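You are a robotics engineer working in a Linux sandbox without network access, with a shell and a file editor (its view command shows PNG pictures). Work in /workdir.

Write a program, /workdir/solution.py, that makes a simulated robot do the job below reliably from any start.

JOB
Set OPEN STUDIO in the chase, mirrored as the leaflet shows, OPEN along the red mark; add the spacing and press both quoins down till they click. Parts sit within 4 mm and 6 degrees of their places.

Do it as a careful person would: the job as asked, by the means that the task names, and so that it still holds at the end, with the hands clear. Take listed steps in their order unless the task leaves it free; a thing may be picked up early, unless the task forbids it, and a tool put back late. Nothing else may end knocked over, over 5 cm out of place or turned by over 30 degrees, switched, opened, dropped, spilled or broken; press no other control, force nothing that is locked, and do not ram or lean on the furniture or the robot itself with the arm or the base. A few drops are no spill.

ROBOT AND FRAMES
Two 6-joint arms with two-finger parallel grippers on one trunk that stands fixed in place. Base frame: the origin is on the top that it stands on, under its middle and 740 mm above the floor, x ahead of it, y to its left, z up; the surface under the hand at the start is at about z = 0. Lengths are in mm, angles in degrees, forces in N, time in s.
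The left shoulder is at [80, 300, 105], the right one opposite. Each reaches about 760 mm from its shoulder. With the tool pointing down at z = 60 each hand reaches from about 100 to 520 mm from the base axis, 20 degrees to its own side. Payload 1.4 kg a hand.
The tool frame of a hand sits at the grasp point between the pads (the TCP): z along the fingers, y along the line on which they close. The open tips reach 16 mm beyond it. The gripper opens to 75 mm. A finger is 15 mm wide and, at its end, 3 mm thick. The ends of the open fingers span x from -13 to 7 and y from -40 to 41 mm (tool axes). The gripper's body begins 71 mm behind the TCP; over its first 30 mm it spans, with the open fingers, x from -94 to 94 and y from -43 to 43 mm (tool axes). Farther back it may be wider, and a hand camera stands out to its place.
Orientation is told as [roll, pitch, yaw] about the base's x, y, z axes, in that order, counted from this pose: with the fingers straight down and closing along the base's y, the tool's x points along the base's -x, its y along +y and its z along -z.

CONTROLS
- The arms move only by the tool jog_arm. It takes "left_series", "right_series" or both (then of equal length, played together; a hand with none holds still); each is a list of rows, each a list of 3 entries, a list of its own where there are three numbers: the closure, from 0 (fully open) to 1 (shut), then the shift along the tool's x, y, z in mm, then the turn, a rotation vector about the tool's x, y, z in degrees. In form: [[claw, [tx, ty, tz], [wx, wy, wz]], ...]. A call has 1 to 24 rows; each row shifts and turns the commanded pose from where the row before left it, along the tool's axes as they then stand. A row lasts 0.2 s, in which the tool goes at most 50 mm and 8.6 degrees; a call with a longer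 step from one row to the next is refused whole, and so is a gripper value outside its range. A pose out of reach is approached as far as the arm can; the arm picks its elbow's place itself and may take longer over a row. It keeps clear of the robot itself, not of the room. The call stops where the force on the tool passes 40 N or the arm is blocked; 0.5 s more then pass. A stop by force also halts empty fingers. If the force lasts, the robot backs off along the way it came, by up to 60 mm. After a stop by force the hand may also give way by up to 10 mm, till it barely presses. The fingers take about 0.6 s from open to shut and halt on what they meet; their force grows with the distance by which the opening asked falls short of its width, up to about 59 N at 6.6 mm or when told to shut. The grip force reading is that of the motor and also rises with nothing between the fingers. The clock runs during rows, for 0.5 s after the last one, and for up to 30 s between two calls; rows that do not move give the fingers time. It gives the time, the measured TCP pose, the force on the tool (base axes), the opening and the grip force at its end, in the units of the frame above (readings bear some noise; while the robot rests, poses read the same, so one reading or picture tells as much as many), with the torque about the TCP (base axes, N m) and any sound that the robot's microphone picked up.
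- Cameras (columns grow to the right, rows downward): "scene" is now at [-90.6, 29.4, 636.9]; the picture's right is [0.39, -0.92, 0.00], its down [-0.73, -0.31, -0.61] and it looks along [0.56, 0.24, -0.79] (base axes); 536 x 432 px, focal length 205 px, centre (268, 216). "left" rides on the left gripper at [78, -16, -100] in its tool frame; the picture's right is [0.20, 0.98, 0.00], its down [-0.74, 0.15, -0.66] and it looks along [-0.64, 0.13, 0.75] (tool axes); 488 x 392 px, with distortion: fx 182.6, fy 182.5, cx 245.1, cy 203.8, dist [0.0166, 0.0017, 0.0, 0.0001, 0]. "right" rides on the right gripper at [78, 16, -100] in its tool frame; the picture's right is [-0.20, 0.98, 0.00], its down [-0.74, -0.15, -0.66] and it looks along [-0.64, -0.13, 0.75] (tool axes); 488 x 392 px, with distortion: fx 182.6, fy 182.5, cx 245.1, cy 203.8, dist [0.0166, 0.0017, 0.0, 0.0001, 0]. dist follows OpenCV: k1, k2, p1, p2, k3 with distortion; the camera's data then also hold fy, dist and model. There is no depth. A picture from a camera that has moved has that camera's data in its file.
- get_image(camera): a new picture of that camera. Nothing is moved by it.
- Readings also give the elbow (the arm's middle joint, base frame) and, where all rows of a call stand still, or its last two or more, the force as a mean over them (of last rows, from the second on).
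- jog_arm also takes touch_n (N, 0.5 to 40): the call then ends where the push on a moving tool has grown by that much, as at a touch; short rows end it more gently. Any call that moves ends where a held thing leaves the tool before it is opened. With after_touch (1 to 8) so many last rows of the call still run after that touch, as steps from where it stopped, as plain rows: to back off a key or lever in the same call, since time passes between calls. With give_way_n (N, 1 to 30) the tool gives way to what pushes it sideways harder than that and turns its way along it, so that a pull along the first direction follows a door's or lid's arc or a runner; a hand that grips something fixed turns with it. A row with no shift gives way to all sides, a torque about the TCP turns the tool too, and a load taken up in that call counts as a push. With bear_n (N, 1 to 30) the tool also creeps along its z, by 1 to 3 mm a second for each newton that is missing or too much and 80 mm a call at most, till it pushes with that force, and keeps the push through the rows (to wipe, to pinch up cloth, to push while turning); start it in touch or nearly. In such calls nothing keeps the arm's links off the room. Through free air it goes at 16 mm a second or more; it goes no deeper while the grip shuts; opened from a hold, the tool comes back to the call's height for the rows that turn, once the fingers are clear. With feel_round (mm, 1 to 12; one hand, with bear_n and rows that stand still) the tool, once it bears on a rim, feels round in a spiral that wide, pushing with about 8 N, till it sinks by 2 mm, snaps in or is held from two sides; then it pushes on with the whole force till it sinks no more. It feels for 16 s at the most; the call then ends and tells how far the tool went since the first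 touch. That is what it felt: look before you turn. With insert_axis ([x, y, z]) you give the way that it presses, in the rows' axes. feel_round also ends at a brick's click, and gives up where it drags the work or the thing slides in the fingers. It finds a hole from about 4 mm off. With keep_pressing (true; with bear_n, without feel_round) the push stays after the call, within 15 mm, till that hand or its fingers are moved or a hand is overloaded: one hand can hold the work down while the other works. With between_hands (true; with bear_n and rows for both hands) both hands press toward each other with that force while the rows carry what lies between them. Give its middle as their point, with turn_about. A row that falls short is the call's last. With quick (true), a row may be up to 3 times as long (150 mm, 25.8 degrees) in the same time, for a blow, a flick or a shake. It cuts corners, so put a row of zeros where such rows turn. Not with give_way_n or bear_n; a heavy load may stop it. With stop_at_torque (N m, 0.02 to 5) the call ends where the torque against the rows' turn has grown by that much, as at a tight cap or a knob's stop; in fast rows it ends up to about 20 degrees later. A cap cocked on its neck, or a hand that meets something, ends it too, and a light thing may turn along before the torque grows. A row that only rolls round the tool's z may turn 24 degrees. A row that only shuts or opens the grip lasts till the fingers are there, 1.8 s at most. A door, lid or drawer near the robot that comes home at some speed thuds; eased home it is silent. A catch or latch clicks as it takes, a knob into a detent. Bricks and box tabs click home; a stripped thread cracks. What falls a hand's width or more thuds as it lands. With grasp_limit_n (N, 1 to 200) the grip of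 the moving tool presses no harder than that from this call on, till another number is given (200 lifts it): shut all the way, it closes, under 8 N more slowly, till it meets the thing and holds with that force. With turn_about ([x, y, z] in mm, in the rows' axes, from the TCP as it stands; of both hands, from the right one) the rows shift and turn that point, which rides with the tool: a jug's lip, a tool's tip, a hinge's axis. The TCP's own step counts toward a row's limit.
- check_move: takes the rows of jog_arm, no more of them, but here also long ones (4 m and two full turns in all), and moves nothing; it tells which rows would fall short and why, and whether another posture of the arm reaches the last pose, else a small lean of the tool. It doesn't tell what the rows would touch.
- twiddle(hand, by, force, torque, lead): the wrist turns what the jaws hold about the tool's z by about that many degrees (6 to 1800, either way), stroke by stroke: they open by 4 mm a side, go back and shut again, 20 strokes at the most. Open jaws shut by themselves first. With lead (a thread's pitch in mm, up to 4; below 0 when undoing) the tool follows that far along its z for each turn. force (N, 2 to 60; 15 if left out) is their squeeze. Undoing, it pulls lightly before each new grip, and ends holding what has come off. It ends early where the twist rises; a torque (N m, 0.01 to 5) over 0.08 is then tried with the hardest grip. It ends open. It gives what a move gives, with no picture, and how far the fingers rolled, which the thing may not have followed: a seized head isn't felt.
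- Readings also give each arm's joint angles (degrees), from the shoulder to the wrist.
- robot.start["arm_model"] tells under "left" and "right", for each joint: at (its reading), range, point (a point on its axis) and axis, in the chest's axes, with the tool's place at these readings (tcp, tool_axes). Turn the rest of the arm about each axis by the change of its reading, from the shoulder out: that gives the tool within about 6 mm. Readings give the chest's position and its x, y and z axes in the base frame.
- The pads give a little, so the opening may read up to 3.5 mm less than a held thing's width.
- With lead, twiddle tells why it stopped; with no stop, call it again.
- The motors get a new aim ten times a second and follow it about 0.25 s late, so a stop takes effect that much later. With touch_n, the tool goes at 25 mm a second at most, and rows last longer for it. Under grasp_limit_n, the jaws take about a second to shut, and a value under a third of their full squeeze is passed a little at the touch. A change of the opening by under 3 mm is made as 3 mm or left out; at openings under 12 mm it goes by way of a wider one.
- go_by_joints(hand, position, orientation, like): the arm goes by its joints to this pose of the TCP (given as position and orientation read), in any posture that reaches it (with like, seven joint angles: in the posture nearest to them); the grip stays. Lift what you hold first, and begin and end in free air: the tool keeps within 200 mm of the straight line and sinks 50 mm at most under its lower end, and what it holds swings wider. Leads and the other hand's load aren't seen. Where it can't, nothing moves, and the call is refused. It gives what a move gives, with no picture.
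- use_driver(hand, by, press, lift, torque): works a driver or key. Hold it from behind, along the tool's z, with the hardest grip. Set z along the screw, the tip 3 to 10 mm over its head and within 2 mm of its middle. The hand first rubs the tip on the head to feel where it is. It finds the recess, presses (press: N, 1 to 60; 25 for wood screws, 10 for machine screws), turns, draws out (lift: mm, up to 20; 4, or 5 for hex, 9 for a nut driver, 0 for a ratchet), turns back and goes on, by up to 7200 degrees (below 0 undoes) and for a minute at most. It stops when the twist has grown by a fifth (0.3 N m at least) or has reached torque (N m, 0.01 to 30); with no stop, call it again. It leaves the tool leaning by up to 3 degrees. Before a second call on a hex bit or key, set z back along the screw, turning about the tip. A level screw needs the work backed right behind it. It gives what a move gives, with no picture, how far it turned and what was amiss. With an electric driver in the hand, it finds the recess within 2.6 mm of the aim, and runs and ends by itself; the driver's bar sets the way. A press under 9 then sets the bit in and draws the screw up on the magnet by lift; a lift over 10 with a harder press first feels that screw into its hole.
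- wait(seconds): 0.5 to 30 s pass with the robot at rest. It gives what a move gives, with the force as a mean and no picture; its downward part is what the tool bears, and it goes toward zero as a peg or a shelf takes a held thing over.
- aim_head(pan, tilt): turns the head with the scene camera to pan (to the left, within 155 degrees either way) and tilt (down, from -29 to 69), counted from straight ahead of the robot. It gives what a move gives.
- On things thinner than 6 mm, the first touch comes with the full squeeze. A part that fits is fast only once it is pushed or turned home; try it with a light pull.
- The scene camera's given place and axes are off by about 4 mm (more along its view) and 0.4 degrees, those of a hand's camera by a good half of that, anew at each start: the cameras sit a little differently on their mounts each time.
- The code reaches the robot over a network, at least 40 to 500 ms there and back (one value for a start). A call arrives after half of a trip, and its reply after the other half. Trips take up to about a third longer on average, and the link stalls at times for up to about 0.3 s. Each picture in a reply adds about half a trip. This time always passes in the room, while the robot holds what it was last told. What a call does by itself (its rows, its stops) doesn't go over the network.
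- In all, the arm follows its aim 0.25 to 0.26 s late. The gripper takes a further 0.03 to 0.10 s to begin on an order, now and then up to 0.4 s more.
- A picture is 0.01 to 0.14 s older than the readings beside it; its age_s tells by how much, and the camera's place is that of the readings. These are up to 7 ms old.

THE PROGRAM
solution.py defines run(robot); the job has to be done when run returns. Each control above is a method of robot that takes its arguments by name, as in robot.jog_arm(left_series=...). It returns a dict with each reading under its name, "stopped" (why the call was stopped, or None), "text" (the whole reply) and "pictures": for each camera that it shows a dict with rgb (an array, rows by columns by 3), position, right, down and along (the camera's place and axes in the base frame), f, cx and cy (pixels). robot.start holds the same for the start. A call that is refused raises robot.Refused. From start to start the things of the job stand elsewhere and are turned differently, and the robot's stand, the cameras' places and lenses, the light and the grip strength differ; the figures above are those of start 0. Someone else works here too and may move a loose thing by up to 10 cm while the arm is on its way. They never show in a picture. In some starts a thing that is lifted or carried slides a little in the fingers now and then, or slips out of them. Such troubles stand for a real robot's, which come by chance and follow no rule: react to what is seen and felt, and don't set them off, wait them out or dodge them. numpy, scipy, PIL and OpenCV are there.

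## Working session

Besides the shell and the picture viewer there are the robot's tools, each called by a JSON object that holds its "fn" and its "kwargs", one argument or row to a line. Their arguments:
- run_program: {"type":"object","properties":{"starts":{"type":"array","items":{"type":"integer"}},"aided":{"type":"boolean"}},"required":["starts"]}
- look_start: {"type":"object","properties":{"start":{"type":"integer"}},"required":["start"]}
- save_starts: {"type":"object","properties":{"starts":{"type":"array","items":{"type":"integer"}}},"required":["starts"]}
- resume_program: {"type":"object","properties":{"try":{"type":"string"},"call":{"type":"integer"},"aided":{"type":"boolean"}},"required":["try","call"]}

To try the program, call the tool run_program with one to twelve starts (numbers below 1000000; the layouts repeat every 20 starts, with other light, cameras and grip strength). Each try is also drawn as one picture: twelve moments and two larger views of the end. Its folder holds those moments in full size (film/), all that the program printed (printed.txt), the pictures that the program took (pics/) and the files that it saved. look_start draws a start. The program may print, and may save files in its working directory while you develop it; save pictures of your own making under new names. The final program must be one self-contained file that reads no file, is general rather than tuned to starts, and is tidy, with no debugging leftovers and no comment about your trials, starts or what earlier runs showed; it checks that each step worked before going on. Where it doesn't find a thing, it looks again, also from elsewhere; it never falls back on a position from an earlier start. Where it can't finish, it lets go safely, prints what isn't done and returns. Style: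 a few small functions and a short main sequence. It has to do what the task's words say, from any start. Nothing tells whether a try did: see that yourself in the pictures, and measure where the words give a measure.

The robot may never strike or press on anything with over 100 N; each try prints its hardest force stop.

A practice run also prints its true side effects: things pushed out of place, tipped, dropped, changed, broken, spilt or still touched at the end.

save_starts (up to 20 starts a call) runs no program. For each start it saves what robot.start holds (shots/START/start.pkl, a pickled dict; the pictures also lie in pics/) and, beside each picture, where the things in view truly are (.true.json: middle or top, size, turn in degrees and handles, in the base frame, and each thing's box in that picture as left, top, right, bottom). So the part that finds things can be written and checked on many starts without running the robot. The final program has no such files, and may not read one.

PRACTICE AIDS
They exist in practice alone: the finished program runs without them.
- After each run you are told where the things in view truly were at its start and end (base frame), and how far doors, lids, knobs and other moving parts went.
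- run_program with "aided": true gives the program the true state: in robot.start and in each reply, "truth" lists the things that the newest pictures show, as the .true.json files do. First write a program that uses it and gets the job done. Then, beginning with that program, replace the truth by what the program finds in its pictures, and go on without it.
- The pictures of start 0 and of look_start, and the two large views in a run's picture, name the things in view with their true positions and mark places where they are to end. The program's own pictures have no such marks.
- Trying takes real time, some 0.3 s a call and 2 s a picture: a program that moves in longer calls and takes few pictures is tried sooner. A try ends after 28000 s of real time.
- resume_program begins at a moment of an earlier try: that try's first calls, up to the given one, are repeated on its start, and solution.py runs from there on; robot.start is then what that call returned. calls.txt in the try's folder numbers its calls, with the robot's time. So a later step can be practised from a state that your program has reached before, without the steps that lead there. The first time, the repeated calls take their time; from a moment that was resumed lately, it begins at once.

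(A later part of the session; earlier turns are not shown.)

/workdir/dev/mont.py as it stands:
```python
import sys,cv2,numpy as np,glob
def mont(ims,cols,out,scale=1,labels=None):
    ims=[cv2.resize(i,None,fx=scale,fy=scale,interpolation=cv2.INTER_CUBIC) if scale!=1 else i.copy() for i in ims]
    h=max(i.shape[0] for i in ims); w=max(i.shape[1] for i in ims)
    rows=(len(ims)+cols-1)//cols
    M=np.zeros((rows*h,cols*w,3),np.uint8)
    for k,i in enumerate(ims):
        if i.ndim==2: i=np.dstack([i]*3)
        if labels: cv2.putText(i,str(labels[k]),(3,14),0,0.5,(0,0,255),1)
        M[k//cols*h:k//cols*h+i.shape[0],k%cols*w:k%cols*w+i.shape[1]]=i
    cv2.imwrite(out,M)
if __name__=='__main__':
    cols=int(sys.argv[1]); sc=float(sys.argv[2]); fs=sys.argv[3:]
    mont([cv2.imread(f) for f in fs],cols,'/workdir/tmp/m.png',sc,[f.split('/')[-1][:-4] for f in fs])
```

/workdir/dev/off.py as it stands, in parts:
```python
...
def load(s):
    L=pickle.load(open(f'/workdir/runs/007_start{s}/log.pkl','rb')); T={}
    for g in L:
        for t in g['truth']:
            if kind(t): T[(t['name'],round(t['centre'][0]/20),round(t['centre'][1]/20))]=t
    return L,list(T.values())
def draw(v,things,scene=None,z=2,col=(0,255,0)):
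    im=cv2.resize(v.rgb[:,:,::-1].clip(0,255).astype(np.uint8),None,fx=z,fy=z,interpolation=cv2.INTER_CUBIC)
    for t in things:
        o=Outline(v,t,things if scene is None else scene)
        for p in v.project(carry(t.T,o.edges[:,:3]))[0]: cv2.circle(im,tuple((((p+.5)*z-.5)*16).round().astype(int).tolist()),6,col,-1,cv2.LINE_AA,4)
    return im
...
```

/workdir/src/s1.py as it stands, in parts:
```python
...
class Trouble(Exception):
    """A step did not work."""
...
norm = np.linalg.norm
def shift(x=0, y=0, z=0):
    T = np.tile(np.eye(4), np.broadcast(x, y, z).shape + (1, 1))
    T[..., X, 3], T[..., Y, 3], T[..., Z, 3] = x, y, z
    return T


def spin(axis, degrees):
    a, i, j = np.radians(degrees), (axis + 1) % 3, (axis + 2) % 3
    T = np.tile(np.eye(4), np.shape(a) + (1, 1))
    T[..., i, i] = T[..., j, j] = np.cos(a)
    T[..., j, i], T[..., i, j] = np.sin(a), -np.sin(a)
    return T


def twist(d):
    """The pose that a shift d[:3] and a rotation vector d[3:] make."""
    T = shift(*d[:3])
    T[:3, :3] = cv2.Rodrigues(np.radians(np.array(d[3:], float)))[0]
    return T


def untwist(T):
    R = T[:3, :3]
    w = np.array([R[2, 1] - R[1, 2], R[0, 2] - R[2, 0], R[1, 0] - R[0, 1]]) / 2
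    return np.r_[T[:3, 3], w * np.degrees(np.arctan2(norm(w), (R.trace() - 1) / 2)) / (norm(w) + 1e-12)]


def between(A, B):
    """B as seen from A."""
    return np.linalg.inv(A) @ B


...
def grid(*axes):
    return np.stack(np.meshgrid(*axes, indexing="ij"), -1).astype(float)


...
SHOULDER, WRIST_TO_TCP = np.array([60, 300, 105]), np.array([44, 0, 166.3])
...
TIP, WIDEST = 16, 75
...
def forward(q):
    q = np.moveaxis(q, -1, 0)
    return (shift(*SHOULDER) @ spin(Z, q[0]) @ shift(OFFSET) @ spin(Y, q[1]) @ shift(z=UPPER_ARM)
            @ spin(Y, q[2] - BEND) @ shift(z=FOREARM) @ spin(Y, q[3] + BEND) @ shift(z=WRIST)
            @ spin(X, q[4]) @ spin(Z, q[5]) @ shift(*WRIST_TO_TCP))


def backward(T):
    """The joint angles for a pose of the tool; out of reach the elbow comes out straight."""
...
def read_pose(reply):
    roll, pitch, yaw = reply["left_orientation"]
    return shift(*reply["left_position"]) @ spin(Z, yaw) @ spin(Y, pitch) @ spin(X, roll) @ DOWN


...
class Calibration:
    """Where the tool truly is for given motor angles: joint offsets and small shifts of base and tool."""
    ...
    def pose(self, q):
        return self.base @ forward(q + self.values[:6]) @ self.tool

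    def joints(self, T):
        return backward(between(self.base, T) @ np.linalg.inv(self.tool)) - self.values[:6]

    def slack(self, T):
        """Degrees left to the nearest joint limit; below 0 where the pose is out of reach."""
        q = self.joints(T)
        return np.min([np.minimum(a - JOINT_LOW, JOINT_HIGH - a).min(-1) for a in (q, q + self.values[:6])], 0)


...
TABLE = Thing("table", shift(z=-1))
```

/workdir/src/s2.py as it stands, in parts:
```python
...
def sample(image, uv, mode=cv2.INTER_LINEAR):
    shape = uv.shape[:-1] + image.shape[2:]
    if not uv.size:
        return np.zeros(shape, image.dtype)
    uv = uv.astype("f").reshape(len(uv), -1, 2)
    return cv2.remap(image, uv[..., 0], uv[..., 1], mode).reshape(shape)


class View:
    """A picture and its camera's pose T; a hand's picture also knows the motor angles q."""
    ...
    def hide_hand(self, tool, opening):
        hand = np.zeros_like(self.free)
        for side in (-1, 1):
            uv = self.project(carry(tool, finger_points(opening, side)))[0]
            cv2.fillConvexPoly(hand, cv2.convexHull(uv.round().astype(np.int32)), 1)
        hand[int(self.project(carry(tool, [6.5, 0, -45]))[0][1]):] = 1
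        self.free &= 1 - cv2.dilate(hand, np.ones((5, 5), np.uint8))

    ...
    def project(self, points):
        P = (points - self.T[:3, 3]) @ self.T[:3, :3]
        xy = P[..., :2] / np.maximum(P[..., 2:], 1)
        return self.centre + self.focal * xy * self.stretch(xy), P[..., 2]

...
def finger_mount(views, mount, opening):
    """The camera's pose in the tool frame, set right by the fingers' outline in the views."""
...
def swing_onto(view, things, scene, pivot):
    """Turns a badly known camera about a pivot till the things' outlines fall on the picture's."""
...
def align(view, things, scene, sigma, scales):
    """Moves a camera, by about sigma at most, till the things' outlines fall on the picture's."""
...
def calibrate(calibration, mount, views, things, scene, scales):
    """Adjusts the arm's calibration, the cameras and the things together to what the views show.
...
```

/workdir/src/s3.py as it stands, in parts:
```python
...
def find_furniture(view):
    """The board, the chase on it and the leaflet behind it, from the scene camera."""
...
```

View /workdir/runs/007_start0/film.png

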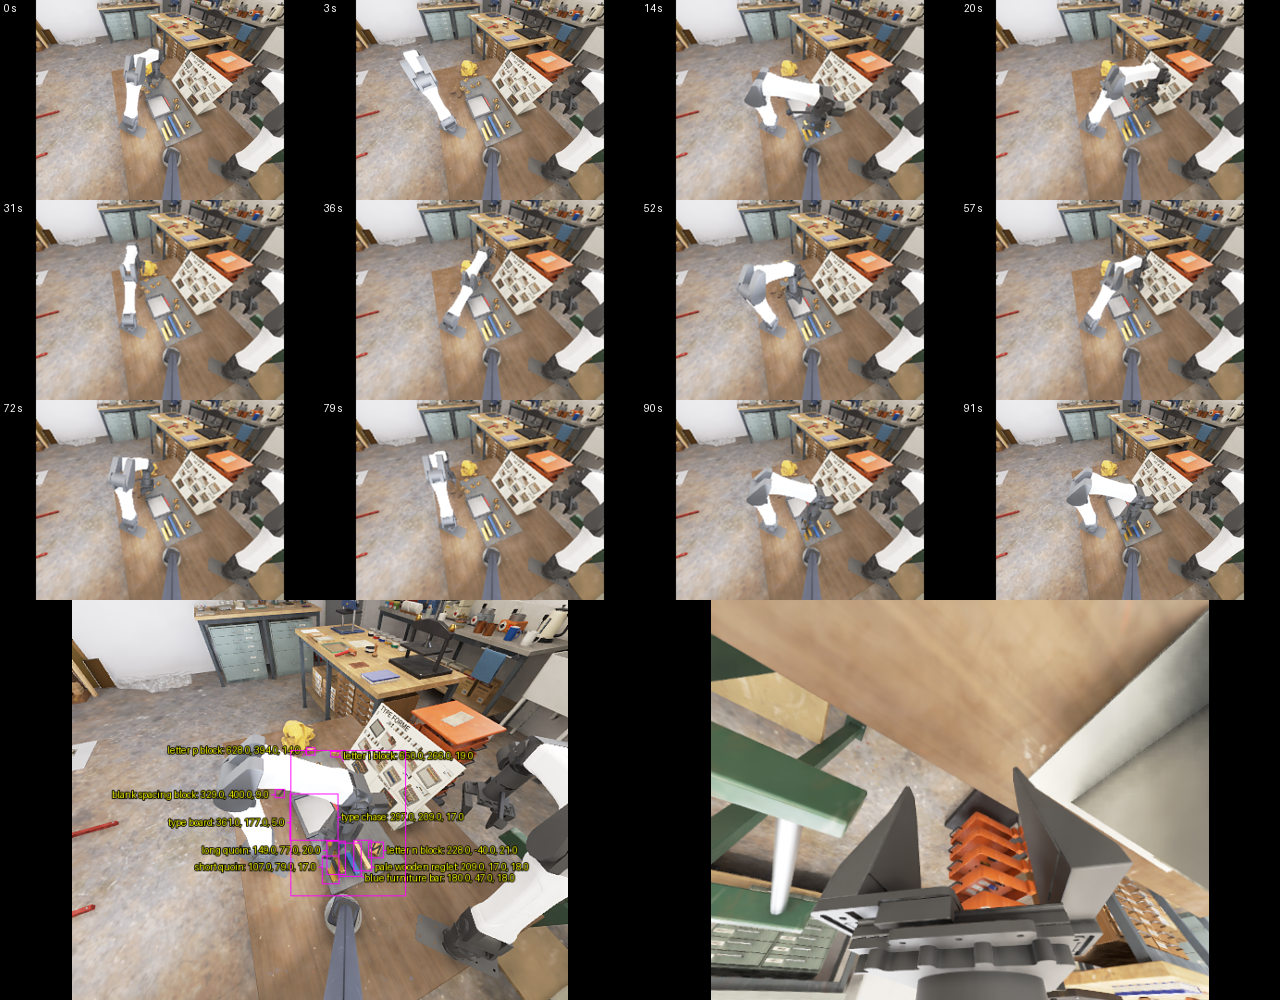

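```bash
cd /workdir; cat > tmp/t.py <<'E'
exec(open('/workdir/dev/off.py').read())
R=pickle.load(open('tmp/cams2.pkl','rb'))
for s in (0,3,6):
    L,T=load(s); mount=R[s][0]
    for i,(T,H,ta,q,j,e) in enumerate(R[s][1][:16]):
        g=L[i+2]; Tt=T@np.linalg.inv(mount); Tr=forward(q)
        print(s,i,q.round().astype(int),'dq',backward(Tt)-q,'dp',Tt[:3,3]-Tr[:3,3],'age %.2f'%g['pictures']['left']['age_s'], 'cmd-read',g['cmd'][0]-Tr[:3,3])
E
python tmp/t.py; python - <<'E'
import pickle
L=pickle.load(open('/workdir/runs/007_start0/log.pkl','rb'))
print(L[13]['text'][:1500]); print(L[0]['arm_model']['left'])
for g in L[10:16]: print(g['left_joint angles'],g['left_elbow'],g['left_position'])
E
```

```text
0 0 [40  8 93 80  0  0] dq [-2.3  3.4 -3.5  5.2  0.7 -2.3] dp [  4.4 -14.8   2.7] age 0.04 cmd-read [-2.  -3.  -0.6]
0 1 [ 0  0 98 81  0  0] dq [ 0.1  4.  -3.7  4.3  0.1  0.2] dp [-0.5 -0.1  2.3] age 0.03 cmd-read [-0.2  0.8 -1.5]
0 2 [-39   0  98  81   0   0] dq [ 2.3  3.7 -3.2  4.7 -0.7  2.4] dp [ 4.6 12.9  2.1] age 0.03 cmd-read [-0.4 -2.3 -1.4]
0 3 [-75   0 101  79   0   0] dq [ 3.6  1.7 -0.6  4.6 -1.1  3.9] dp [14.5 21.   0.8] age 0.04 cmd-read [-0.1 -2.   1.8]
0 4 [-72  30  67  82   0   0] dq [ 2.2  2.1 -1.6  5.1 -1.2  2.6] dp [13.5 20.1 -1.9] age 0.04 cmd-read [ 0.2  0.6 -0.1]
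0 5 [-45  30  67  82   0   0] dq [ 1.7  3.5 -4.8  6.1 -0.9  2. ] dp [ 5.4 15.6  1.4] age 0.04 cmd-read [-0.2  0.2 -0.1]
0 6 [-20  30  68  82   0   0] dq [ 1.1  5.  -7.5  7.4 -0.2  1.3] dp [0.8 8.5 3. ] age 0.05 cmd-read [ 1.7  0.7 -0.8]
0 7 [ 5 30 68 82  0  0] dq [-0.4  5.2 -7.9  7.5 -0.1 -0.3] dp [-1.1 -2.5  3.1] age 0.03 cmd-read [ 1.4  0.2 -0.9]
0 8 [30 31 66 83  0  0] dq [-1.7  3.9 -6.2  6.9 -0.2 -1.7] dp [  0.9 -12.6   5. ] age 0.04 cmd-read [ 0.5 -0.8 -1.6]
0 9 [25 51 35 76  0  0] dq [-0.9  6.6 -8.9  9.7 -0.  -1.2] dp [-12.1 -14.6 -16.6] age 0.04 cmd-read [3.5 1.2 7.4]
0 10 [10 56 30 70  0  0] dq [-0.6  0.7  2.5  3.5 -0.2 -0.5] dp [-21.1  -8.7 -21.4] age 0.05 cmd-read [ 2.2 -0.9  6.7]
0 11 [-4 57 29 70  0  0] dq [0.2 0.3 1.6 3.3 0.6 0.5] dp [-18.5   1.7 -13.6] age 0.02 cmd-read [2.2 0.1 6.6]
0 12 [-27  14  90  76   0  38] dq [  1.5   3.4 -11.2   5.2  -0.2   1.6] dp [25.6 -1.5 28.9] age 0.03 cmd-read [-3.7  0.8 -2.8]
0 13 [-11  15  90  74  13  25] dq [ 0.6  4.2 -5.1  5.7 -0.1  1. ] dp [0.  4.3 1.8] age 0.04 cmd-read [ 0.7 -1.7 -0.5]
0 14 [-28   0 110  70  -4  42] dq [ 1.7  4.  -3.6  4.4 -0.4  1.7] dp [2.1 9.1 1.1] age 0.04 cmd-read [-0.2 -1.7  0.4]
0 15 [-15  -8 116  74   8 -97] dq [ 0.9  4.9 -4.   4.6 -0.4  1.4] dp [ 1.2  4.8 -0.6] age 0.05 cmd-read [-3.1  1.4  0.3]
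3 0 [40  7 94 79  0  0] dq [-2.1  2.  -2.2  3.8 -1.5 -1. ] dp [-0.8 -8.2  2.8] age 0.04 cmd-read [ 0.3 -0.9  0.8]
3 1 [ 0  0 99 81  0  0] dq [-1.3  2.3 -2.2  2.6 -2.3 -0.3] dp [-0.9  1.4  1.6] age 0.05 cmd-read [ 1.1 -1.5 -0. ]
3 2 [-40   0  99  81   0  -1] dq [ 0.6  2.5 -2.   2.8 -2.8  1.8] dp [ 6.1 10.5  0.7] age 0.04 cmd-read [1.7 0.9 0.8]
3 3 [-75   1 101  79   0   0] dq [ 1.7  1.4 -0.4  2.8 -3.2  2.8] dp [14.7 13.7 -0.6] age 0.03 cmd-read [ 1.5 -0.6  0. ]
3 4 [-72  30  68  82   0   0] dq [ 0.6  1.8 -1.5  3.3 -3.4  2.1] dp [12.  12.3 -2.2] age 0.05 cmd-read [ 3.   0.6 -1.2]
3 5 [-45  30  68  82   0   0] dq [ 0.3  3.1 -4.2  4.6 -2.9  1.6] dp [ 6.3 10.3  0.5] age 0.05 cmd-read [ 0.5 -0.1 -1.6]
3 6 [-20  30  68  82   0   0] dq [-0.2  3.4 -4.9  4.6 -2.4  1. ] dp [1.8 6.1 1.6] age 0.04 cmd-read [ 0.8 -0.5 -0.6]
3 7 [ 5 30 68 82  0  0] dq [-1.   3.2 -4.7  4.5 -2.   0.3] dp [-0.6 -0.2  1.8] age 0.04 cmd-read [2.2 0.2 3. ]
3 8 [30 30 68 82  0  0] dq [-1.7  3.3 -4.8  5.1 -1.7 -0.3] dp [ 0.3 -6.3  1.7] age 0.03 cmd-read [0.3 0.2 1.5]
3 9 [25 54 29 80  0  0] dq [ -1.5   9.4 -15.3  12.2  -2.   -0.3] dp [ -8.7 -11.7 -14.5] age 0.05 cmd-read [ 0.7  0.3 -0.6]
3 10 [10 59 23 74  0  0] dq [-1.7  2.1  0.4  5.  -3.5 -1. ] dp [-21.6  -9.9 -24.4] age 0.04 cmd-read [ 1.4 -0.5  3.3]
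3 11 [-4 58 25 73  0  0] dq [-1.  -2.   5.9 -0.5 -2.2  0.5] dp [-13.7  -1.1 -11.3] age 0.04 cmd-read [ 0.8 -1.2  5.1]
3 12 [-10   0 109  62   0 -20] dq [-0.7  2.4 -9.7  2.8 -2.4  0.6] dp [31.3 -1.4 31.5] age 0.04 cmd-read [-2.8 -1.3 -6.2]
3 13 [ -8  -8 117  70   4 -92] dq [-1.3  2.6 -2.   2.2 -2.8 -0. ] dp [-0.9  2.9 -4. ] age 0.04 cmd-read [-0.  -0.6  0.9]
3 14 [ -1  -2 115  67  -1 -73] dq [-1.6  2.7 -2.4  2.8 -2.4 -0.3] dp [-1.3  0.3 -1.3] age 0.03 cmd-read [ 1.   0.4 -1.3]
3 15 [ -3  20  93  69  12 -18] dq [-0.7  2.1 -2.9  3.2 -2.3  0.3] dp [-0.5  3.2  0.6] age 0.05 cmd-read [ 0.5 -1.1  0.1]
6 0 [40  8 93 79  0  0] dq [ 2.7 -3.   3.2 -4.2  0.9  5.9] dp [-7.  13.3 -1.9] age 0.02 cmd-read [-3.1 -2.4 -0.1]
6 1 [ 0  1 97 81  0  0] dq [ 0.7 -4.2  3.5 -3.7  0.4  3.8] dp [-1.   4.5  0.4] age 0.04 cmd-read [-3.5  1.2 -1.5]
6 2 [-40   0  99  80   0   0] dq [-2.7 -3.4  2.4 -3.1 -0.7  0.4] dp [-4.4 -7.5  1.6] age 0.04 cmd-read [ 1.  -0.6  2.2]
6 3 [-75   0 101  79   0   0] dq [-4.3 -1.4  0.6 -3.1 -1.1 -1.3] dp [-13.  -12.9   0.7] age 0.03 cmd-read [-0.1 -1.3  0.5]
6 4 [-72  29  68  82   0   0] dq [-3.3 -2.6  3.8 -5.5 -1.6  0. ] dp [-13.4 -12.8  -1.8] age 0.03 cmd-read [ 1.4 -3.  -2.5]
6 5 [-45  31  67  83   0   0] dq [-2.  -4.6  5.7 -5.9 -0.7  1. ] dp [-6.1 -8.4  2. ] age 0.03 cmd-read [-2.3 -0.3  3.2]
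6 6 [-20  31  68  82  -1   0] dq [-0.8 -4.9  6.4 -5.9 -0.2  2.4] dp [-1.6 -2.2  1.3] age 0.02 cmd-read [ 0.5 -1.4  6.8]
6 7 [ 5 30 67 82  0 -1] dq [ 0.1 -5.4  7.1 -6.1 -0.2  3.2] dp [-2.8  3.1  1.7] age 0.02 cmd-read [-1.2  1.8  1. ]
6 8 [30 30 68 82  0  0] dq [ 1.6 -4.6  6.6 -6.5  0.8  4.7] dp [-4.9  9.9 -1.6] age 0.03 cmd-read [ 1.4  0.7 -1.5]
6 9 [25 53 31 79  0  0] dq [ 1.7 -7.7 13.  -8.8  1.8  4.2] dp [-7.1 10.9  7.3] age 0.04 cmd-read [ 1.6 -1.7 -2.5]
6 10 [10 56 28 70  0  0] dq [  0.2 -13.7  25.3 -16.7   0.3   3.5] dp [-9.2  2.5  4.5] age 0.05 cmd-read [0.9 0.9 1.2]
6 11 [-4 60 22 74  0  1] dq [ -1.2 -13.4  24.9 -14.8  -2.5   1. ] dp [-9.6 -2.2  4.1] age 0.03 cmd-read [-1.6 -1.8  5. ]
6 12 [-18  23  89  74   5  46] dq [-1.1 -3.8 10.5 -4.4 -0.7  1.8] dp [-29.6   7.2 -20.3] age 0.05 cmd-read [ 1.5 -1.2  3.8]
6 13 [-17  15  98  65 -11  -2] dq [-1.  -4.3  4.4 -4.4 -0.1  2.2] dp [-1.8 -2.7  2. ] age 0.05 cmd-read [-0.8  2.3 -0. ]
6 14 [-12  29  78  81   3   0] dq [-0.7 -4.3  5.5 -5.6 -0.2  2.5] dp [-0.2 -1.5 -1.6] age 0.05 cmd-read [ 0.4 -0.8 -1.3]
6 15 [-18  34  73  78   1 -14] dq [-0.6 -4.7  6.2 -5.9  0.   2.4] dp [-1.6 -1.4  0.3] age 0.04 cmd-read [-0.3  1.4 -0.9]
taken
{'at': [0.4, 25.72, 0.0, 78.82, 76.74, 89.79, 0.43], 'range': [[-148.0, 173.0], [-88.0, 118.0], [0.0, 0.0], [2.0, 175.0], [-88.0, 88.0], [2.0, 178.0], [-118.0, 118.0]], 'point': [[60.0, 300.0, -40.9], [80.0, 299.8, 0.0], [80.0, 299.8, 0.0], [194.6, 299.0, 237.9], [446.8, 297.2, 234.4], [484.6, 297.0, 159.6], [444.3, 297.2, 125.2]], 'axis': [[0.0, 0.0, -1.0], [0.0071, 1.0, 0.0], [0.0, 0.0, 0.0], [0.0071, 1.0, 0.0], [0.0071, 1.0, 0.0], [0.9997, -0.0071, -0.0224], [0.0224, 0.0036, 0.9997]], 'slides': [False, False, False, False, False, False, False], 'tcp': [397.4, 296.7, -4.8], 'tool_axes': [[-0.9998,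 -0.0005, 0.0224], [-0.0005, 1.0, -0.0036], [-0.0224, -0.0036, -0.9997]]}
[-30.1, 30.5, 0.0, 66.5, 83.1, 90.1, -0.5] [193.0, 377.0, 332.1] [371.0, 481.3, 121.8]
[-25.2, 51.1, 0.0, 33.5, 76.0, 89.8, -0.1] [263.9, 395.9, 271.0] [514.7, 513.1, 112.3]
[-10.2, 55.9, 0.0, 27.6, 69.7, 89.9, 0.1] [294.9, 342.0, 252.9] [595.9, 395.9, 106.5]
[3.9, 56.6, 0.0, 28.5, 70.7, 89.8, 0.1] [299.9, 282.9, 249.8] [596.5, 262.4, 93.7]
[27.2, 13.7, 0.0, 89.9, 75.8, 89.6, -38.2] [133.8, 262.0, 361.1] [341.1, 184.4, 121.2]
[11.3, 15.5, 0.0, 89.4, 74.5, 77.3, -24.7] [149.0, 282.0, 359.0] [355.8, 222.1, 113.7]
```

```bash
cd /workdir; ls runs/003_start2/pics runs/004_start12/pics runs/005_start12/pics | head -80; cat runs/005_start12/calls.txt | head -5
```

```text
runs/003_start2/pics:
000_left.json
000_left.png
000_right.json
000_right.png
000_scene.json
000_scene.png

runs/004_start12/pics:
000_left.json
000_left.png
000_right.json
000_right.png
000_scene.json
000_scene.png
002_left.json
002_left.png
004_left.json
004_left.png
006_left.json
006_left.png
008_left.json
008_left.png
011_left.json
011_left.png
013_left.json
013_left.png
015_left.json
015_left.png
018_left.json
018_left.png
020_left.json
020_left.png
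022_left.json
022_left.png
024_left.json
024_left.png
027_left.json
027_left.png
029_left.json
029_left.png
031_left.json
031_left.png
033_left.json
033_left.png
036_left.json
036_left.png
038_left.json
038_left.png
040_left.json
040_left.png

runs/005_start12/pics:
000_left.json
000_left.png
000_right.json
000_right.png
000_scene.json
000_scene.png
003_left.json
003_left.png
007_left.json
007_left.png
010_left.json
010_left.png
014_left.json
014_left.png
017_left.json
017_left.png
021_left.json
021_left.png
024_left.json
024_left.png
027_left.json
027_left.png
031_left.json
031_left.png
034_left.json
034_left.png
038_left.json
1 1.7 s jog_arm
2 2.8 s wait
3 2.9 s get_image
4 5.5 s jog_arm
5 6.7 s wait
```

```bash
cd /workdir; python dev/mont.py 6 0.45 runs/004_start12/pics/0*_left.png runs/005_start12/pics/0*_left.png; python -c "
import cv2; print(cv2.imread('/workdir/tmp/m.png').shape)"
```

```text
(1408, 1320, 3)
```

View /workdir/tmp/m.png

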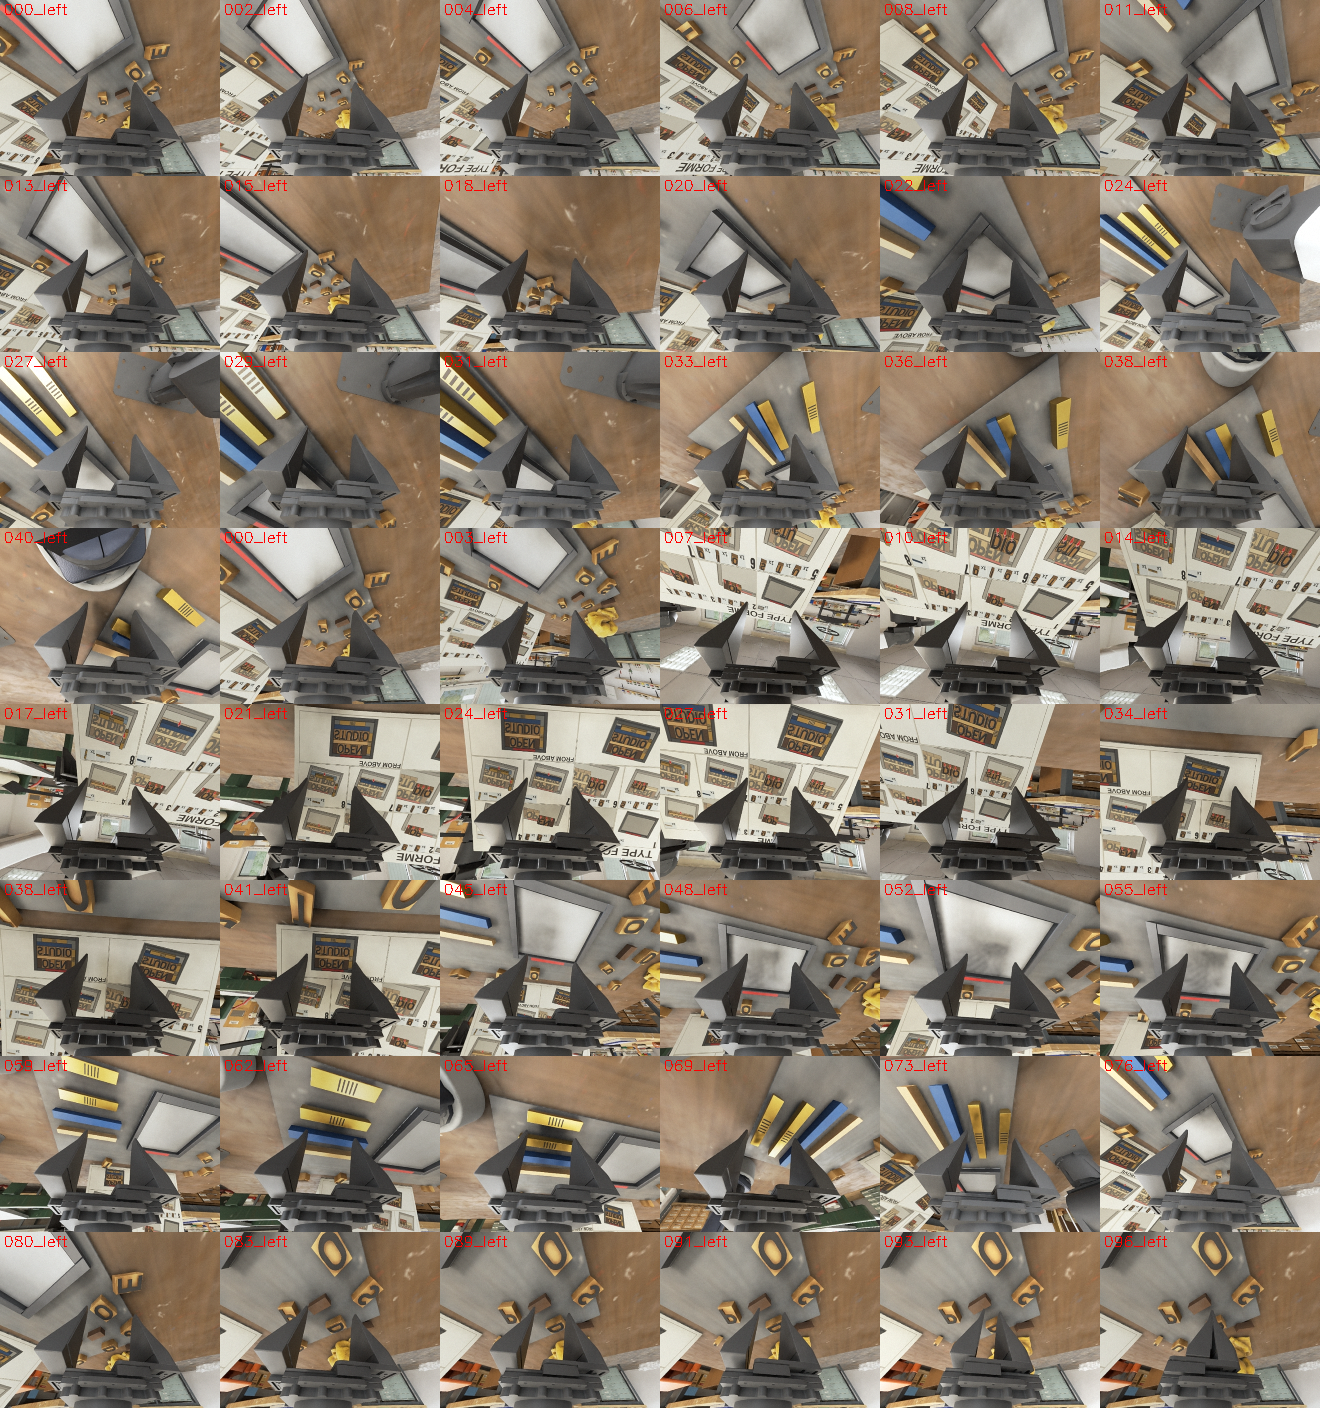

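```bash
cd /workdir; python - <<'E'
import cv2,numpy as np
a=[cv2.imread(f'runs/005_start12/pics/{n}_left.png')[::-1,::-1][140:392] for n in ('010','021')]
cv2.imwrite('tmp/m.png',cv2.resize(np.vstack(a),None,fx=2.2,fy=2.2,interpolation=cv2.INTER_CUBIC))
E
```

```text
(no output)
```

View /workdir/tmp/m.png

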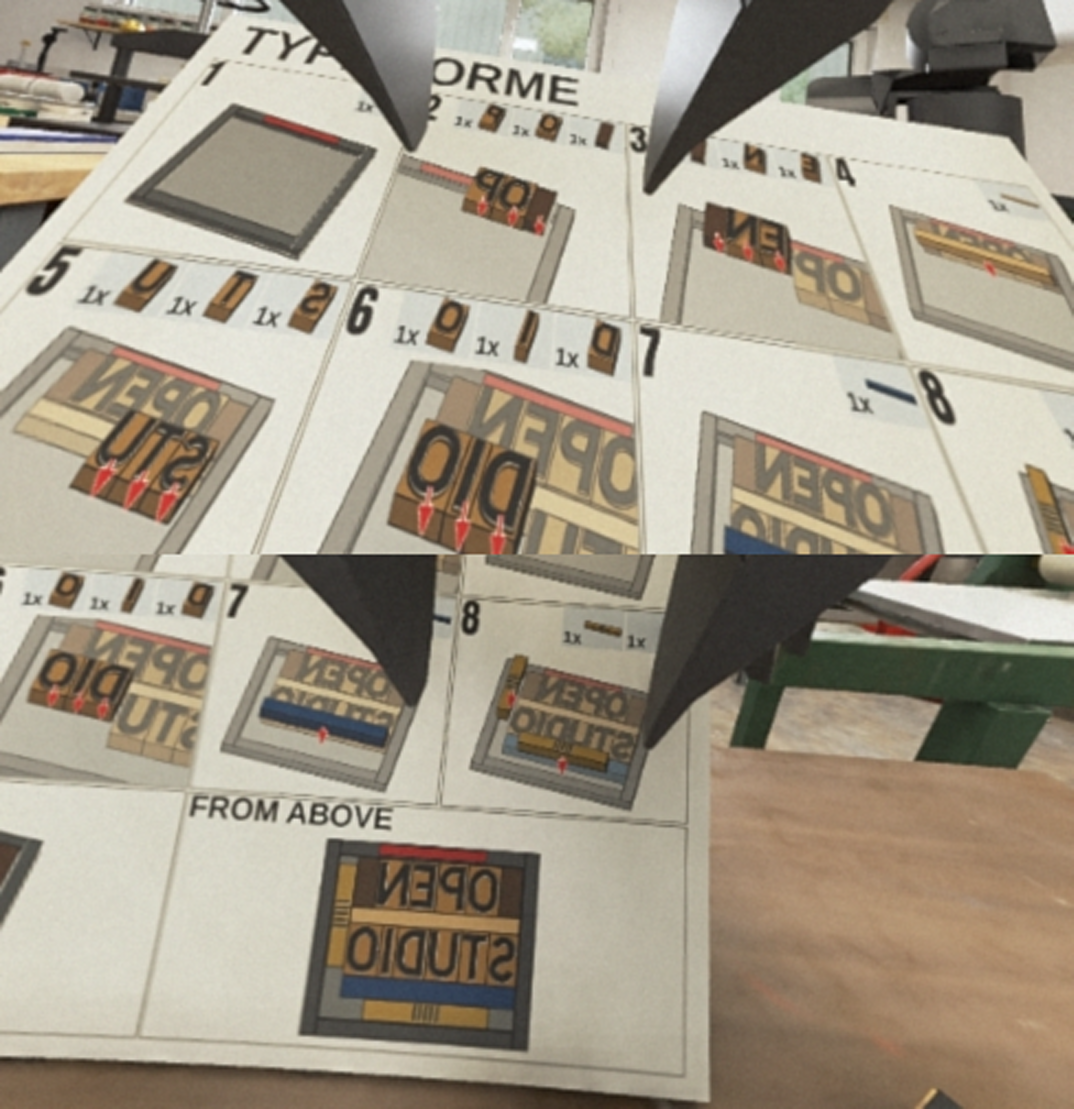

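```bash
cd /workdir; cat > tmp/t.py <<'E'
exec(open('/workdir/dev/off.py').read())
ims=[]
for s in (0,5,7):
    cal,mount,sv,views,board,chase=pickle.load(open(f'tmp/cal{s}.pkl','rb'))
    P=grid(np.arange(950,-250,-2.5),np.arange(950,-450,-2.5),[0])[:,:,0]
    im=sample(sv.rgb,sv.project(P)[0])[:,:,::-1].clip(0,255).astype(np.uint8).copy()
    for x in range(-200,950,200):
        for y in range(-400,950,200): cv2.circle(im,(int((950-y)/2.5),int((950-x)/2.5)),2,(0,0,255) if x or y else (0,255,0),-1)
    ims.append(im[:,30:470])
    im=draw(views[3],[board],z=1)
    def circ(v,im,x,y,r,z,col):
        a=np.linspace(0,6.3,60); 
        uv,d=v.project(np.c_[x+r*np.cos(a),y+r*np.sin(a),0*a+z])
        for p in uv[d>10]: cv2.circle(im,tuple(p.round().astype(int).tolist()),1,col,-1)
    for v,i in ((views[3],im),):
        circ(v,i,0,0,60,0,(0,0,255)); circ(v,i,0,0,60,50,(255,0,0)); circ(v,i,60,300,60,0,(0,0,255))
    ims.append(im)
mont(ims[::2]+ims[1::2],3,'tmp/m.png')
E
python tmp/t.py
```

```text
(no output)
```

View /workdir/tmp/m.png

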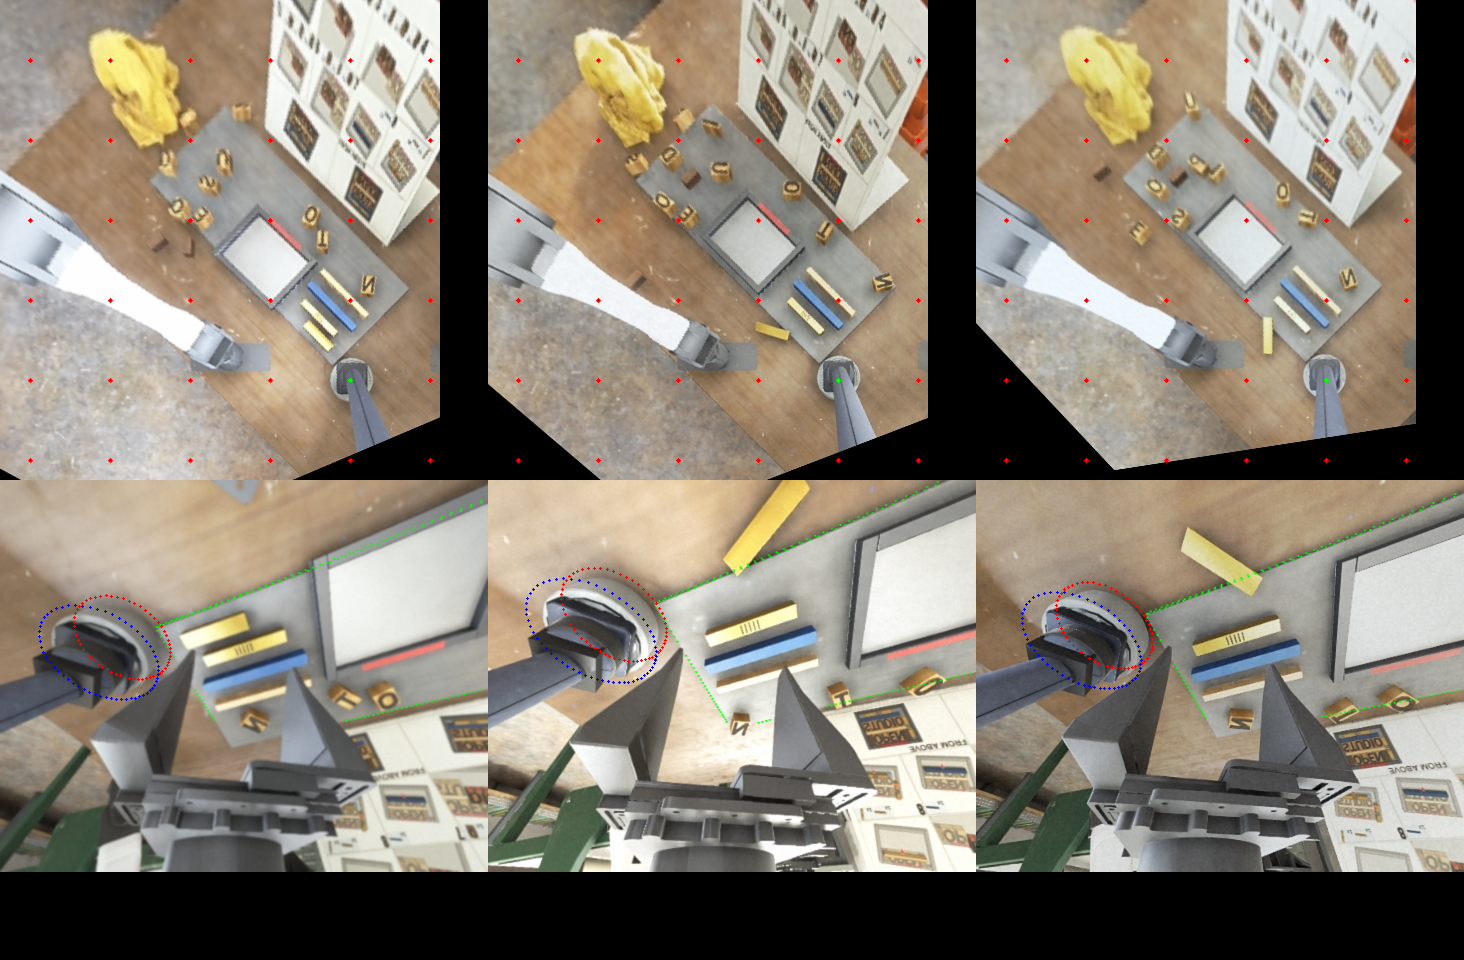

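```bash
cd /workdir; python - <<'E'
import re
s=open('src/s1.py').read()
s=s.replace("for a in (q, q + self.values[:6])], 0)","for a in (q, backward(T))], 0)")
open('src/s1.py','w').write(s)
E
cat > src/s4.py <<'E'


# ---------------------------------------------------------------- moving the arm

def line(A, B, n=25):
    d = untwist(between(A, B))
    return np.array([A @ twist(d * s) for s in np.linspace(0, 1, n)])


def lifted(T, height):
    return shift(z=height) @ T


class Arm:
    """The left arm. Its poses are true ones; the calibration turns them into what the motors read."""

    def __init__(self, robot):
        self.robot, self.calibration, self.closure = robot, Calibration(), 0
        self.mount = self.given_mount = between(read_pose(robot.start), View(robot.start["pictures"]["left"]).T)
        self.note(robot.start)

    def note(self, reply):
        self.reply, self.q, self.opening = reply, backward(read_pose(reply)), reply["left_gripper_width"]

    @property
    def T(self):
        return self.calibration.pose(self.q)

    def play(self, steps, **options):
        rows = [[self.closure, step[:3].tolist(), step[3:].tolist()] for step in steps]
        for i in range(0, len(rows), 24):
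            self.note(self.robot.jog_arm(left_series=rows[i:i + 24], **options))
            if self.reply["stopped"] or any("reach" in key for key in self.reply):
                raise Trouble("the arm stopped short: %s" % (self.reply["stopped"] or "out of reach"))

    def follow(self, path, pace):
        """Moves through closely spaced motor angles, by about pace mm a row, slowly enough for the joints' give to keep up."""
        aims, give = forward(path), backward(self.calibration.pose(path)) - path
        steps = np.array([untwist(between(a, b)) for a, b in zip(aims, aims[1:])])
        rows = np.max([norm(steps[:, :3], axis=1) / pace, norm(steps[:, 3:], axis=1) / min(7, pace / 2),
                       np.abs(np.diff(give, axis=0)).max(1) / .6], 0)
        clock = np.r_[0, np.cumsum(rows + 1e-6)]
        ease = [.3, .6] * (clock[-1] > 3)
        ticks = np.cumsum([0, *ease, *[1] * int(clock[-1] + 1), *ease[::-1]])
        aims = forward(np.array([np.interp(ticks / ticks[-1] * clock[-1], clock, angles) for angles in path.T]).T)
        self.play([untwist(between(a, b)) for a, b in zip(aims, aims[1:])] + [np.zeros(6)] * (1 + bool(ease)))

    def move(self, T, pace=15, within=np.inf):
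        """Goes straight to a pose, and corrects till it is within so many mm of it."""
        for _ in range(8):
            self.follow(self.calibration.joints(line(self.T, T)), pace)
            miss = untwist(between(self.T, T))
            if norm(miss[:3]) < within and norm(miss[3:]) < within:
                break

    def open(self, width):
        self.closure = float(np.clip(1 - width / WIDEST, 0, 1))
        self.play([np.zeros(6)] * 2)

    def look(self):
        picture = self.robot.get_image(camera="left")["pictures"]["left"]
        self.q = backward(View(picture).T @ np.linalg.inv(self.given_mount))
        view = View(picture, self.T @ self.mount, self.q)
        view.hide_hand(self.T, self.opening)
        return view


def polar(azimuth, radius, z, roll=0, lean=0):
    """A pose of the tool about the arm's base, leaning outward."""
    return shift(*SHOULDER[:2]) @ spin(Z, azimuth) @ shift(radius, 0, z) @ spin(Y, 180 - lean) @ spin(Z, roll)
E
cat > dev/x1.py <<'E'

def swing(arm,T): arm.follow(np.linspace(arm.q,arm.calibration.joints(T),40),40)
def startup(robot):
    arm=Arm(robot); swing(arm,polar(70,280,130))
    sv=View(robot.get_image(camera='scene')['pictures']['scene']); sv.given=sv.T
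    board,chase,leaf=find_furniture(sv); scene=[chase,board,TABLE]
    board.rest,board.sigma=board.T,(20,20,.05,.02,.02,3); chase.rest,chase.sigma=chase.T,(20,20,1.5,2,2,5)
    d=chase.place-SHOULDER; az=np.degrees(np.arctan2(d[1],d[0])); r=norm(d[:2]); views=[]
    for a,dr,z,roll in [(25,0,130,-70),(10,-40,150,0),(0,50,115,0),(-10,-30,125,20),(-25,0,130,70)]:
        swing(arm,polar(az+a,r+dr,z,roll)); views.append(arm.look())
    arm.mount=finger_mount(views,arm.mount,arm.opening)
    for v in views:
        v.T=arm.calibration.pose(v.q)@arm.mount
        swing_onto(v,[chase,board],scene,arm.calibration.pose(v.q)); align(v,[chase,board],scene,(10,10,10,3,3,3),(6,5,4,4,3,3,2,2,2))
    for sc in [(3,2,2,1.5,1,1),(1.5,1,1)]: arm.calibration,n=calibrate(arm.calibration,arm.mount,[sv]+views,[chase,board],scene,sc)
    return arm,sv,views,board,chase,leaf
E
cat > dev/x2.py <<'E'
def run(robot):
    np.set_printoptions(precision=1,suppress=True,linewidth=170)
    arm,sv,views,board,chase,leaf=startup(robot); print(arm.calibration.values)
    for side,roll,op in [(0,0,0),(55,90,40),(65,90,40),(-55,90,40),(-65,90,40),(-48,90,40),(48,90,40),(60,0,75),(60,0,10),(72,0,10)]:
        T=polar(55,280,0)@spin(X,side)@spin(Z,roll)
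        if arm.calibration.slack(lifted(T,70))<1: print('no',side,roll); continue
        swing(arm,polar(55,280,130,roll)); arm.open(op); swing(arm,lifted(T,110)); z=75 if side else 35; arm.move(lifted(T,z),within=2); out=[]
        while z>-25:
            z-=4; arm.move(lifted(T,z)); out.append((arm.T[2,3],arm.reply['left_wrist_force'][2]))
            if arm.T[2,3]-z>3.5: break
        print(side,roll,op,'tool z axis',arm.T[2,:3]*100,np.array(out[-4:]).T.ravel(),arm.reply['left_moment'])
        robot.get_image(camera='scene')
        arm.move(lifted(T,110))
    swing(arm,polar(55,280,130))
E
cat > dev/mk.sh <<'E'
#!/bin/bash
cd /workdir; cat src/s*.py "$@" > solution.py; python -m pyflakes solution.py 2>/dev/null; python -c "import solution"
E
chmod +x dev/mk.sh; dev/mk.sh dev/x1.py dev/x2.py
```

```text
(no output)
```

{"fn": "run_program", "kwargs": {
  "starts": [4],
  "aided": true
}}

```text
start 4: the program crashed; ended at 0 s after 0 calls; force stops 0; side effects: none; picture: runs/009_start4/film.png
truly, at the start (base frame, mm): type chase middle [301.0, 210.0, 17.0], turned 149.0 degrees; blank spacing block middle [554.0, 433.0, 18.0], turned -56.0 degrees; letter o block middle [378.0, 5.0, 21.0], turned 130.0 degrees; letter p block middle [458.0, 285.0, 21.0], turned -115.0 degrees; letter e block middle [484.0, 357.0, 21.0], turned 49.0 degrees; letter n block middle [248.0, -99.0, 21.0], turned -173.0 degrees; blank spacing block middle [343.0, 457.0, 9.0], turned -174.0 degrees; letter s block middle [401.0, 354.0, 21.0], turned -179.0 degrees; letter t block middle [458.0, 96.0, 21.0], turned -16.0 degrees; letter u block middle [540.0, 302.0, 21.0], turned -135.0 degrees; letter d block middle [494.0, 483.0, 21.0], turned 79.0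 degrees; letter i block middle [636.0, 316.0, 21.0], turned 3.0 degrees; letter o block middle [484.0, 578.0, 12.0], turned 47.0 degrees; pale wooden reglet middle [213.0, 13.0, 18.0], turned -135.0 degrees; blue furniture bar middle [183.0, 43.0, 18.0], turned -135.0 degrees; long quoin middle [152.0, 73.0, 20.0], turned -135.0 degrees
truly, at the end (base frame, mm): type chase middle [301.0, 210.0, 17.0], turned 149.0 degrees; blank spacing block middle [554.0, 433.0, 18.0], turned -56.0 degrees; letter o block middle [378.0, 5.0, 21.0], turned 130.0 degrees; letter p block middle [458.0, 285.0, 21.0], turned -115.0 degrees; letter e block middle [484.0, 357.0, 21.0], turned 49.0 degrees; letter n block middle [248.0, -99.0, 21.0], turned -173.0 degrees; blank spacing block middle [343.0, 457.0, 9.0], turned -174.0 degrees; letter s block middle [401.0, 354.0, 21.0], turned -179.0 degrees; letter t block middle [458.0, 96.0, 21.0], turned -16.0 degrees; letter u block middle [540.0, 302.0, 21.0], turned -135.0 degrees; letter d block middle [494.0, 483.0, 21.0], turned 79.0 degrees; letter i block middle [636.0, 316.0, 21.0], turned 3.0 degrees; letter o block middle [484.0, 578.0, 12.0], turned 47.0 degrees; pale wooden reglet middle [213.0, 13.0, 18.0], turned -135.0 degrees; blue furniture bar middle [183.0, 43.0, 18.0], turned -135.0 degrees; long quoin middle [152.0, 73.0, 20.0], turned -135.0 degrees
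Traceback (most recent call last):
  File "solution.py", line 800, in run
    arm,sv,views,board,chase,leaf=startup(robot); print(arm.calibration.values)
                                  ~~~~~~~^^^^^^^
  File "solution.py", line 785, in startup
    arm=Arm(robot); swing(arm,polar(70,280,130))
                    ~~~~~^^^^^^^^^^^^^^^^^^^^^^^
  File "solution.py", line 783, in swing
    def swing(arm,T): arm.follow(np.linspace(arm.q,arm.calibration.joints(T),40),40)
                      ~~~~~~~~~~^^^^^^^^^^^^^^^^^^^^^^^^^^^^^^^^^^^^^^^^^^^^^^^^^^^^
  File "solution.py", line 754, in follow
    ease = [.3, .6] * (clock[-1] > 3)
           ~~~~~~~~~^~~~~~~~~~~~~~~~~
TypeError: can't multiply sequence by non-int of type 'numpy.bool'
```

```bash
cd /workdir; sed -i 's/ease = \[.3, .6\] \* (clock\[-1\] > 3)/ease = [.3, .6] if clock[-1] > 3 else []/' src/s4.py; dev/mk.sh dev/x1.py dev/x2.py
```

```text
(no output)
```

{"fn": "run_program", "kwargs": {
  "starts": [4],
  "aided": true
}}

```text
start 4: the program crashed; ended at 63 s after 30 calls; force stops 0; side effects: none; picture: runs/010_start4/film.png
truly, at the start (base frame, mm): type chase middle [301.0, 210.0, 17.0], turned 149.0 degrees; blank spacing block middle [554.0, 433.0, 18.0], turned -56.0 degrees; letter o block middle [378.0, 5.0, 21.0], turned 130.0 degrees; letter p block middle [458.0, 285.0, 21.0], turned -115.0 degrees; letter e block middle [484.0, 357.0, 21.0], turned 49.0 degrees; letter n block middle [248.0, -99.0, 21.0], turned -173.0 degrees; blank spacing block middle [343.0, 457.0, 9.0], turned -174.0 degrees; letter s block middle [401.0, 354.0, 21.0], turned -179.0 degrees; letter t block middle [458.0, 96.0, 21.0], turned -16.0 degrees; letter u block middle [540.0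, 302.0, 21.0], turned -135.0 degrees; letter d block middle [494.0, 483.0, 21.0], turned 79.0 degrees; letter i block middle [636.0, 316.0, 21.0], turned 3.0 degrees; letter o block middle [484.0, 578.0, 12.0], turned 47.0 degrees; pale wooden reglet middle [213.0, 13.0, 18.0], turned -135.0 degrees; blue furniture bar middle [183.0, 43.0, 18.0], turned -135.0 degrees; long quoin middle [152.0, 73.0, 20.0], turned -135.0 degrees
truly, at the end (base frame, mm): type chase middle [301.0, 210.0, 17.0], turned 149.0 degrees; blank spacing block middle [554.0, 433.0, 18.0], turned -56.0 degrees; letter o block middle [378.0, 5.0, 21.0], turned 130.0 degrees; letter p block middle [458.0, 285.0, 21.0], turned -115.0 degrees; letter e block middle [484.0, 357.0, 21.0], turned 49.0 degrees; letter n block middle [248.0, -99.0, 21.0], turned -173.0 degrees; blank spacing block middle [343.0, 457.0, 9.0], turned -174.0 degrees; letter s block middle [401.0, 354.0, 21.0], turned -179.0 degrees; letter t block middle [458.0, 96.0, 21.0], turned -16.0 degrees; letter u block middle [540.0, 302.0, 21.0], turned -135.0 degrees; letter d block middle [494.0, 483.0, 21.0], turned 79.0 degrees; letter i block middle [636.0, 316.0, 21.0], turned 3.0 degrees; letter o block middle [484.0, 578.0, 12.0], turned 47.0 degrees; pale wooden reglet middle [213.0, 13.0, 18.0], turned -135.0 degrees; blue furniture bar middle [183.0, 43.0, 18.0], turned -135.0 degrees; long quoin middle [152.0, 73.0, 20.0], turned -135.0 degrees
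[  0.2  -0.    0.   -2.9   1.1   0.6 -12.5   2.8  -1.9   0.   -0.8   0.    0.3  -0.1   0.   -0.1  -0.2   0. ]
0 0 0 tool z axis [   0.1   -0.  -100. ] [23.4 19.7 16.5 16.2  0.4  0.   3.   6.9] [0.12, -0.05, 0.05]
no 55 90
no 65 90
Traceback (most recent call last):
  File "solution.py", line 804, in run
    swing(arm,polar(55,280,130,roll)); arm.open(op); swing(arm,lifted(T,110)); z=75 if side else 35; arm.move(lifted(T,z),within=2); out=[]
                                                     ~~~~~^^^^^^^^^^^^^^^^^^^
  File "solution.py", line 783, in swing
    def swing(arm,T): arm.follow(np.linspace(arm.q,arm.calibration.joints(T),40),40)
                      ~~~~~~~~~~^^^^^^^^^^^^^^^^^^^^^^^^^^^^^^^^^^^^^^^^^^^^^^^^^^^^
  File "solution.py", line 757, in follow
    self.play([untwist(between(a, b)) for a, b in zip(aims, aims[1:])] + [np.zeros(6)] * (1 + bool(ease)))
    ~~~~~~~~~^^^^^^^^^^^^^^^^^^^^^^^^^^^^^^^^^^^^^^^^^^^^^^^^^^^^^^^^^^^^^^^^^^^^^^^^^^^^^^^^^^^^^^^^^^^^^
  File "solution.py", line 745, in play
    raise Trouble("the arm stopped short: %s" % (self.reply["stopped"] or "out of reach"))
<run_path>.Trouble: the arm stopped short: out of reach
```

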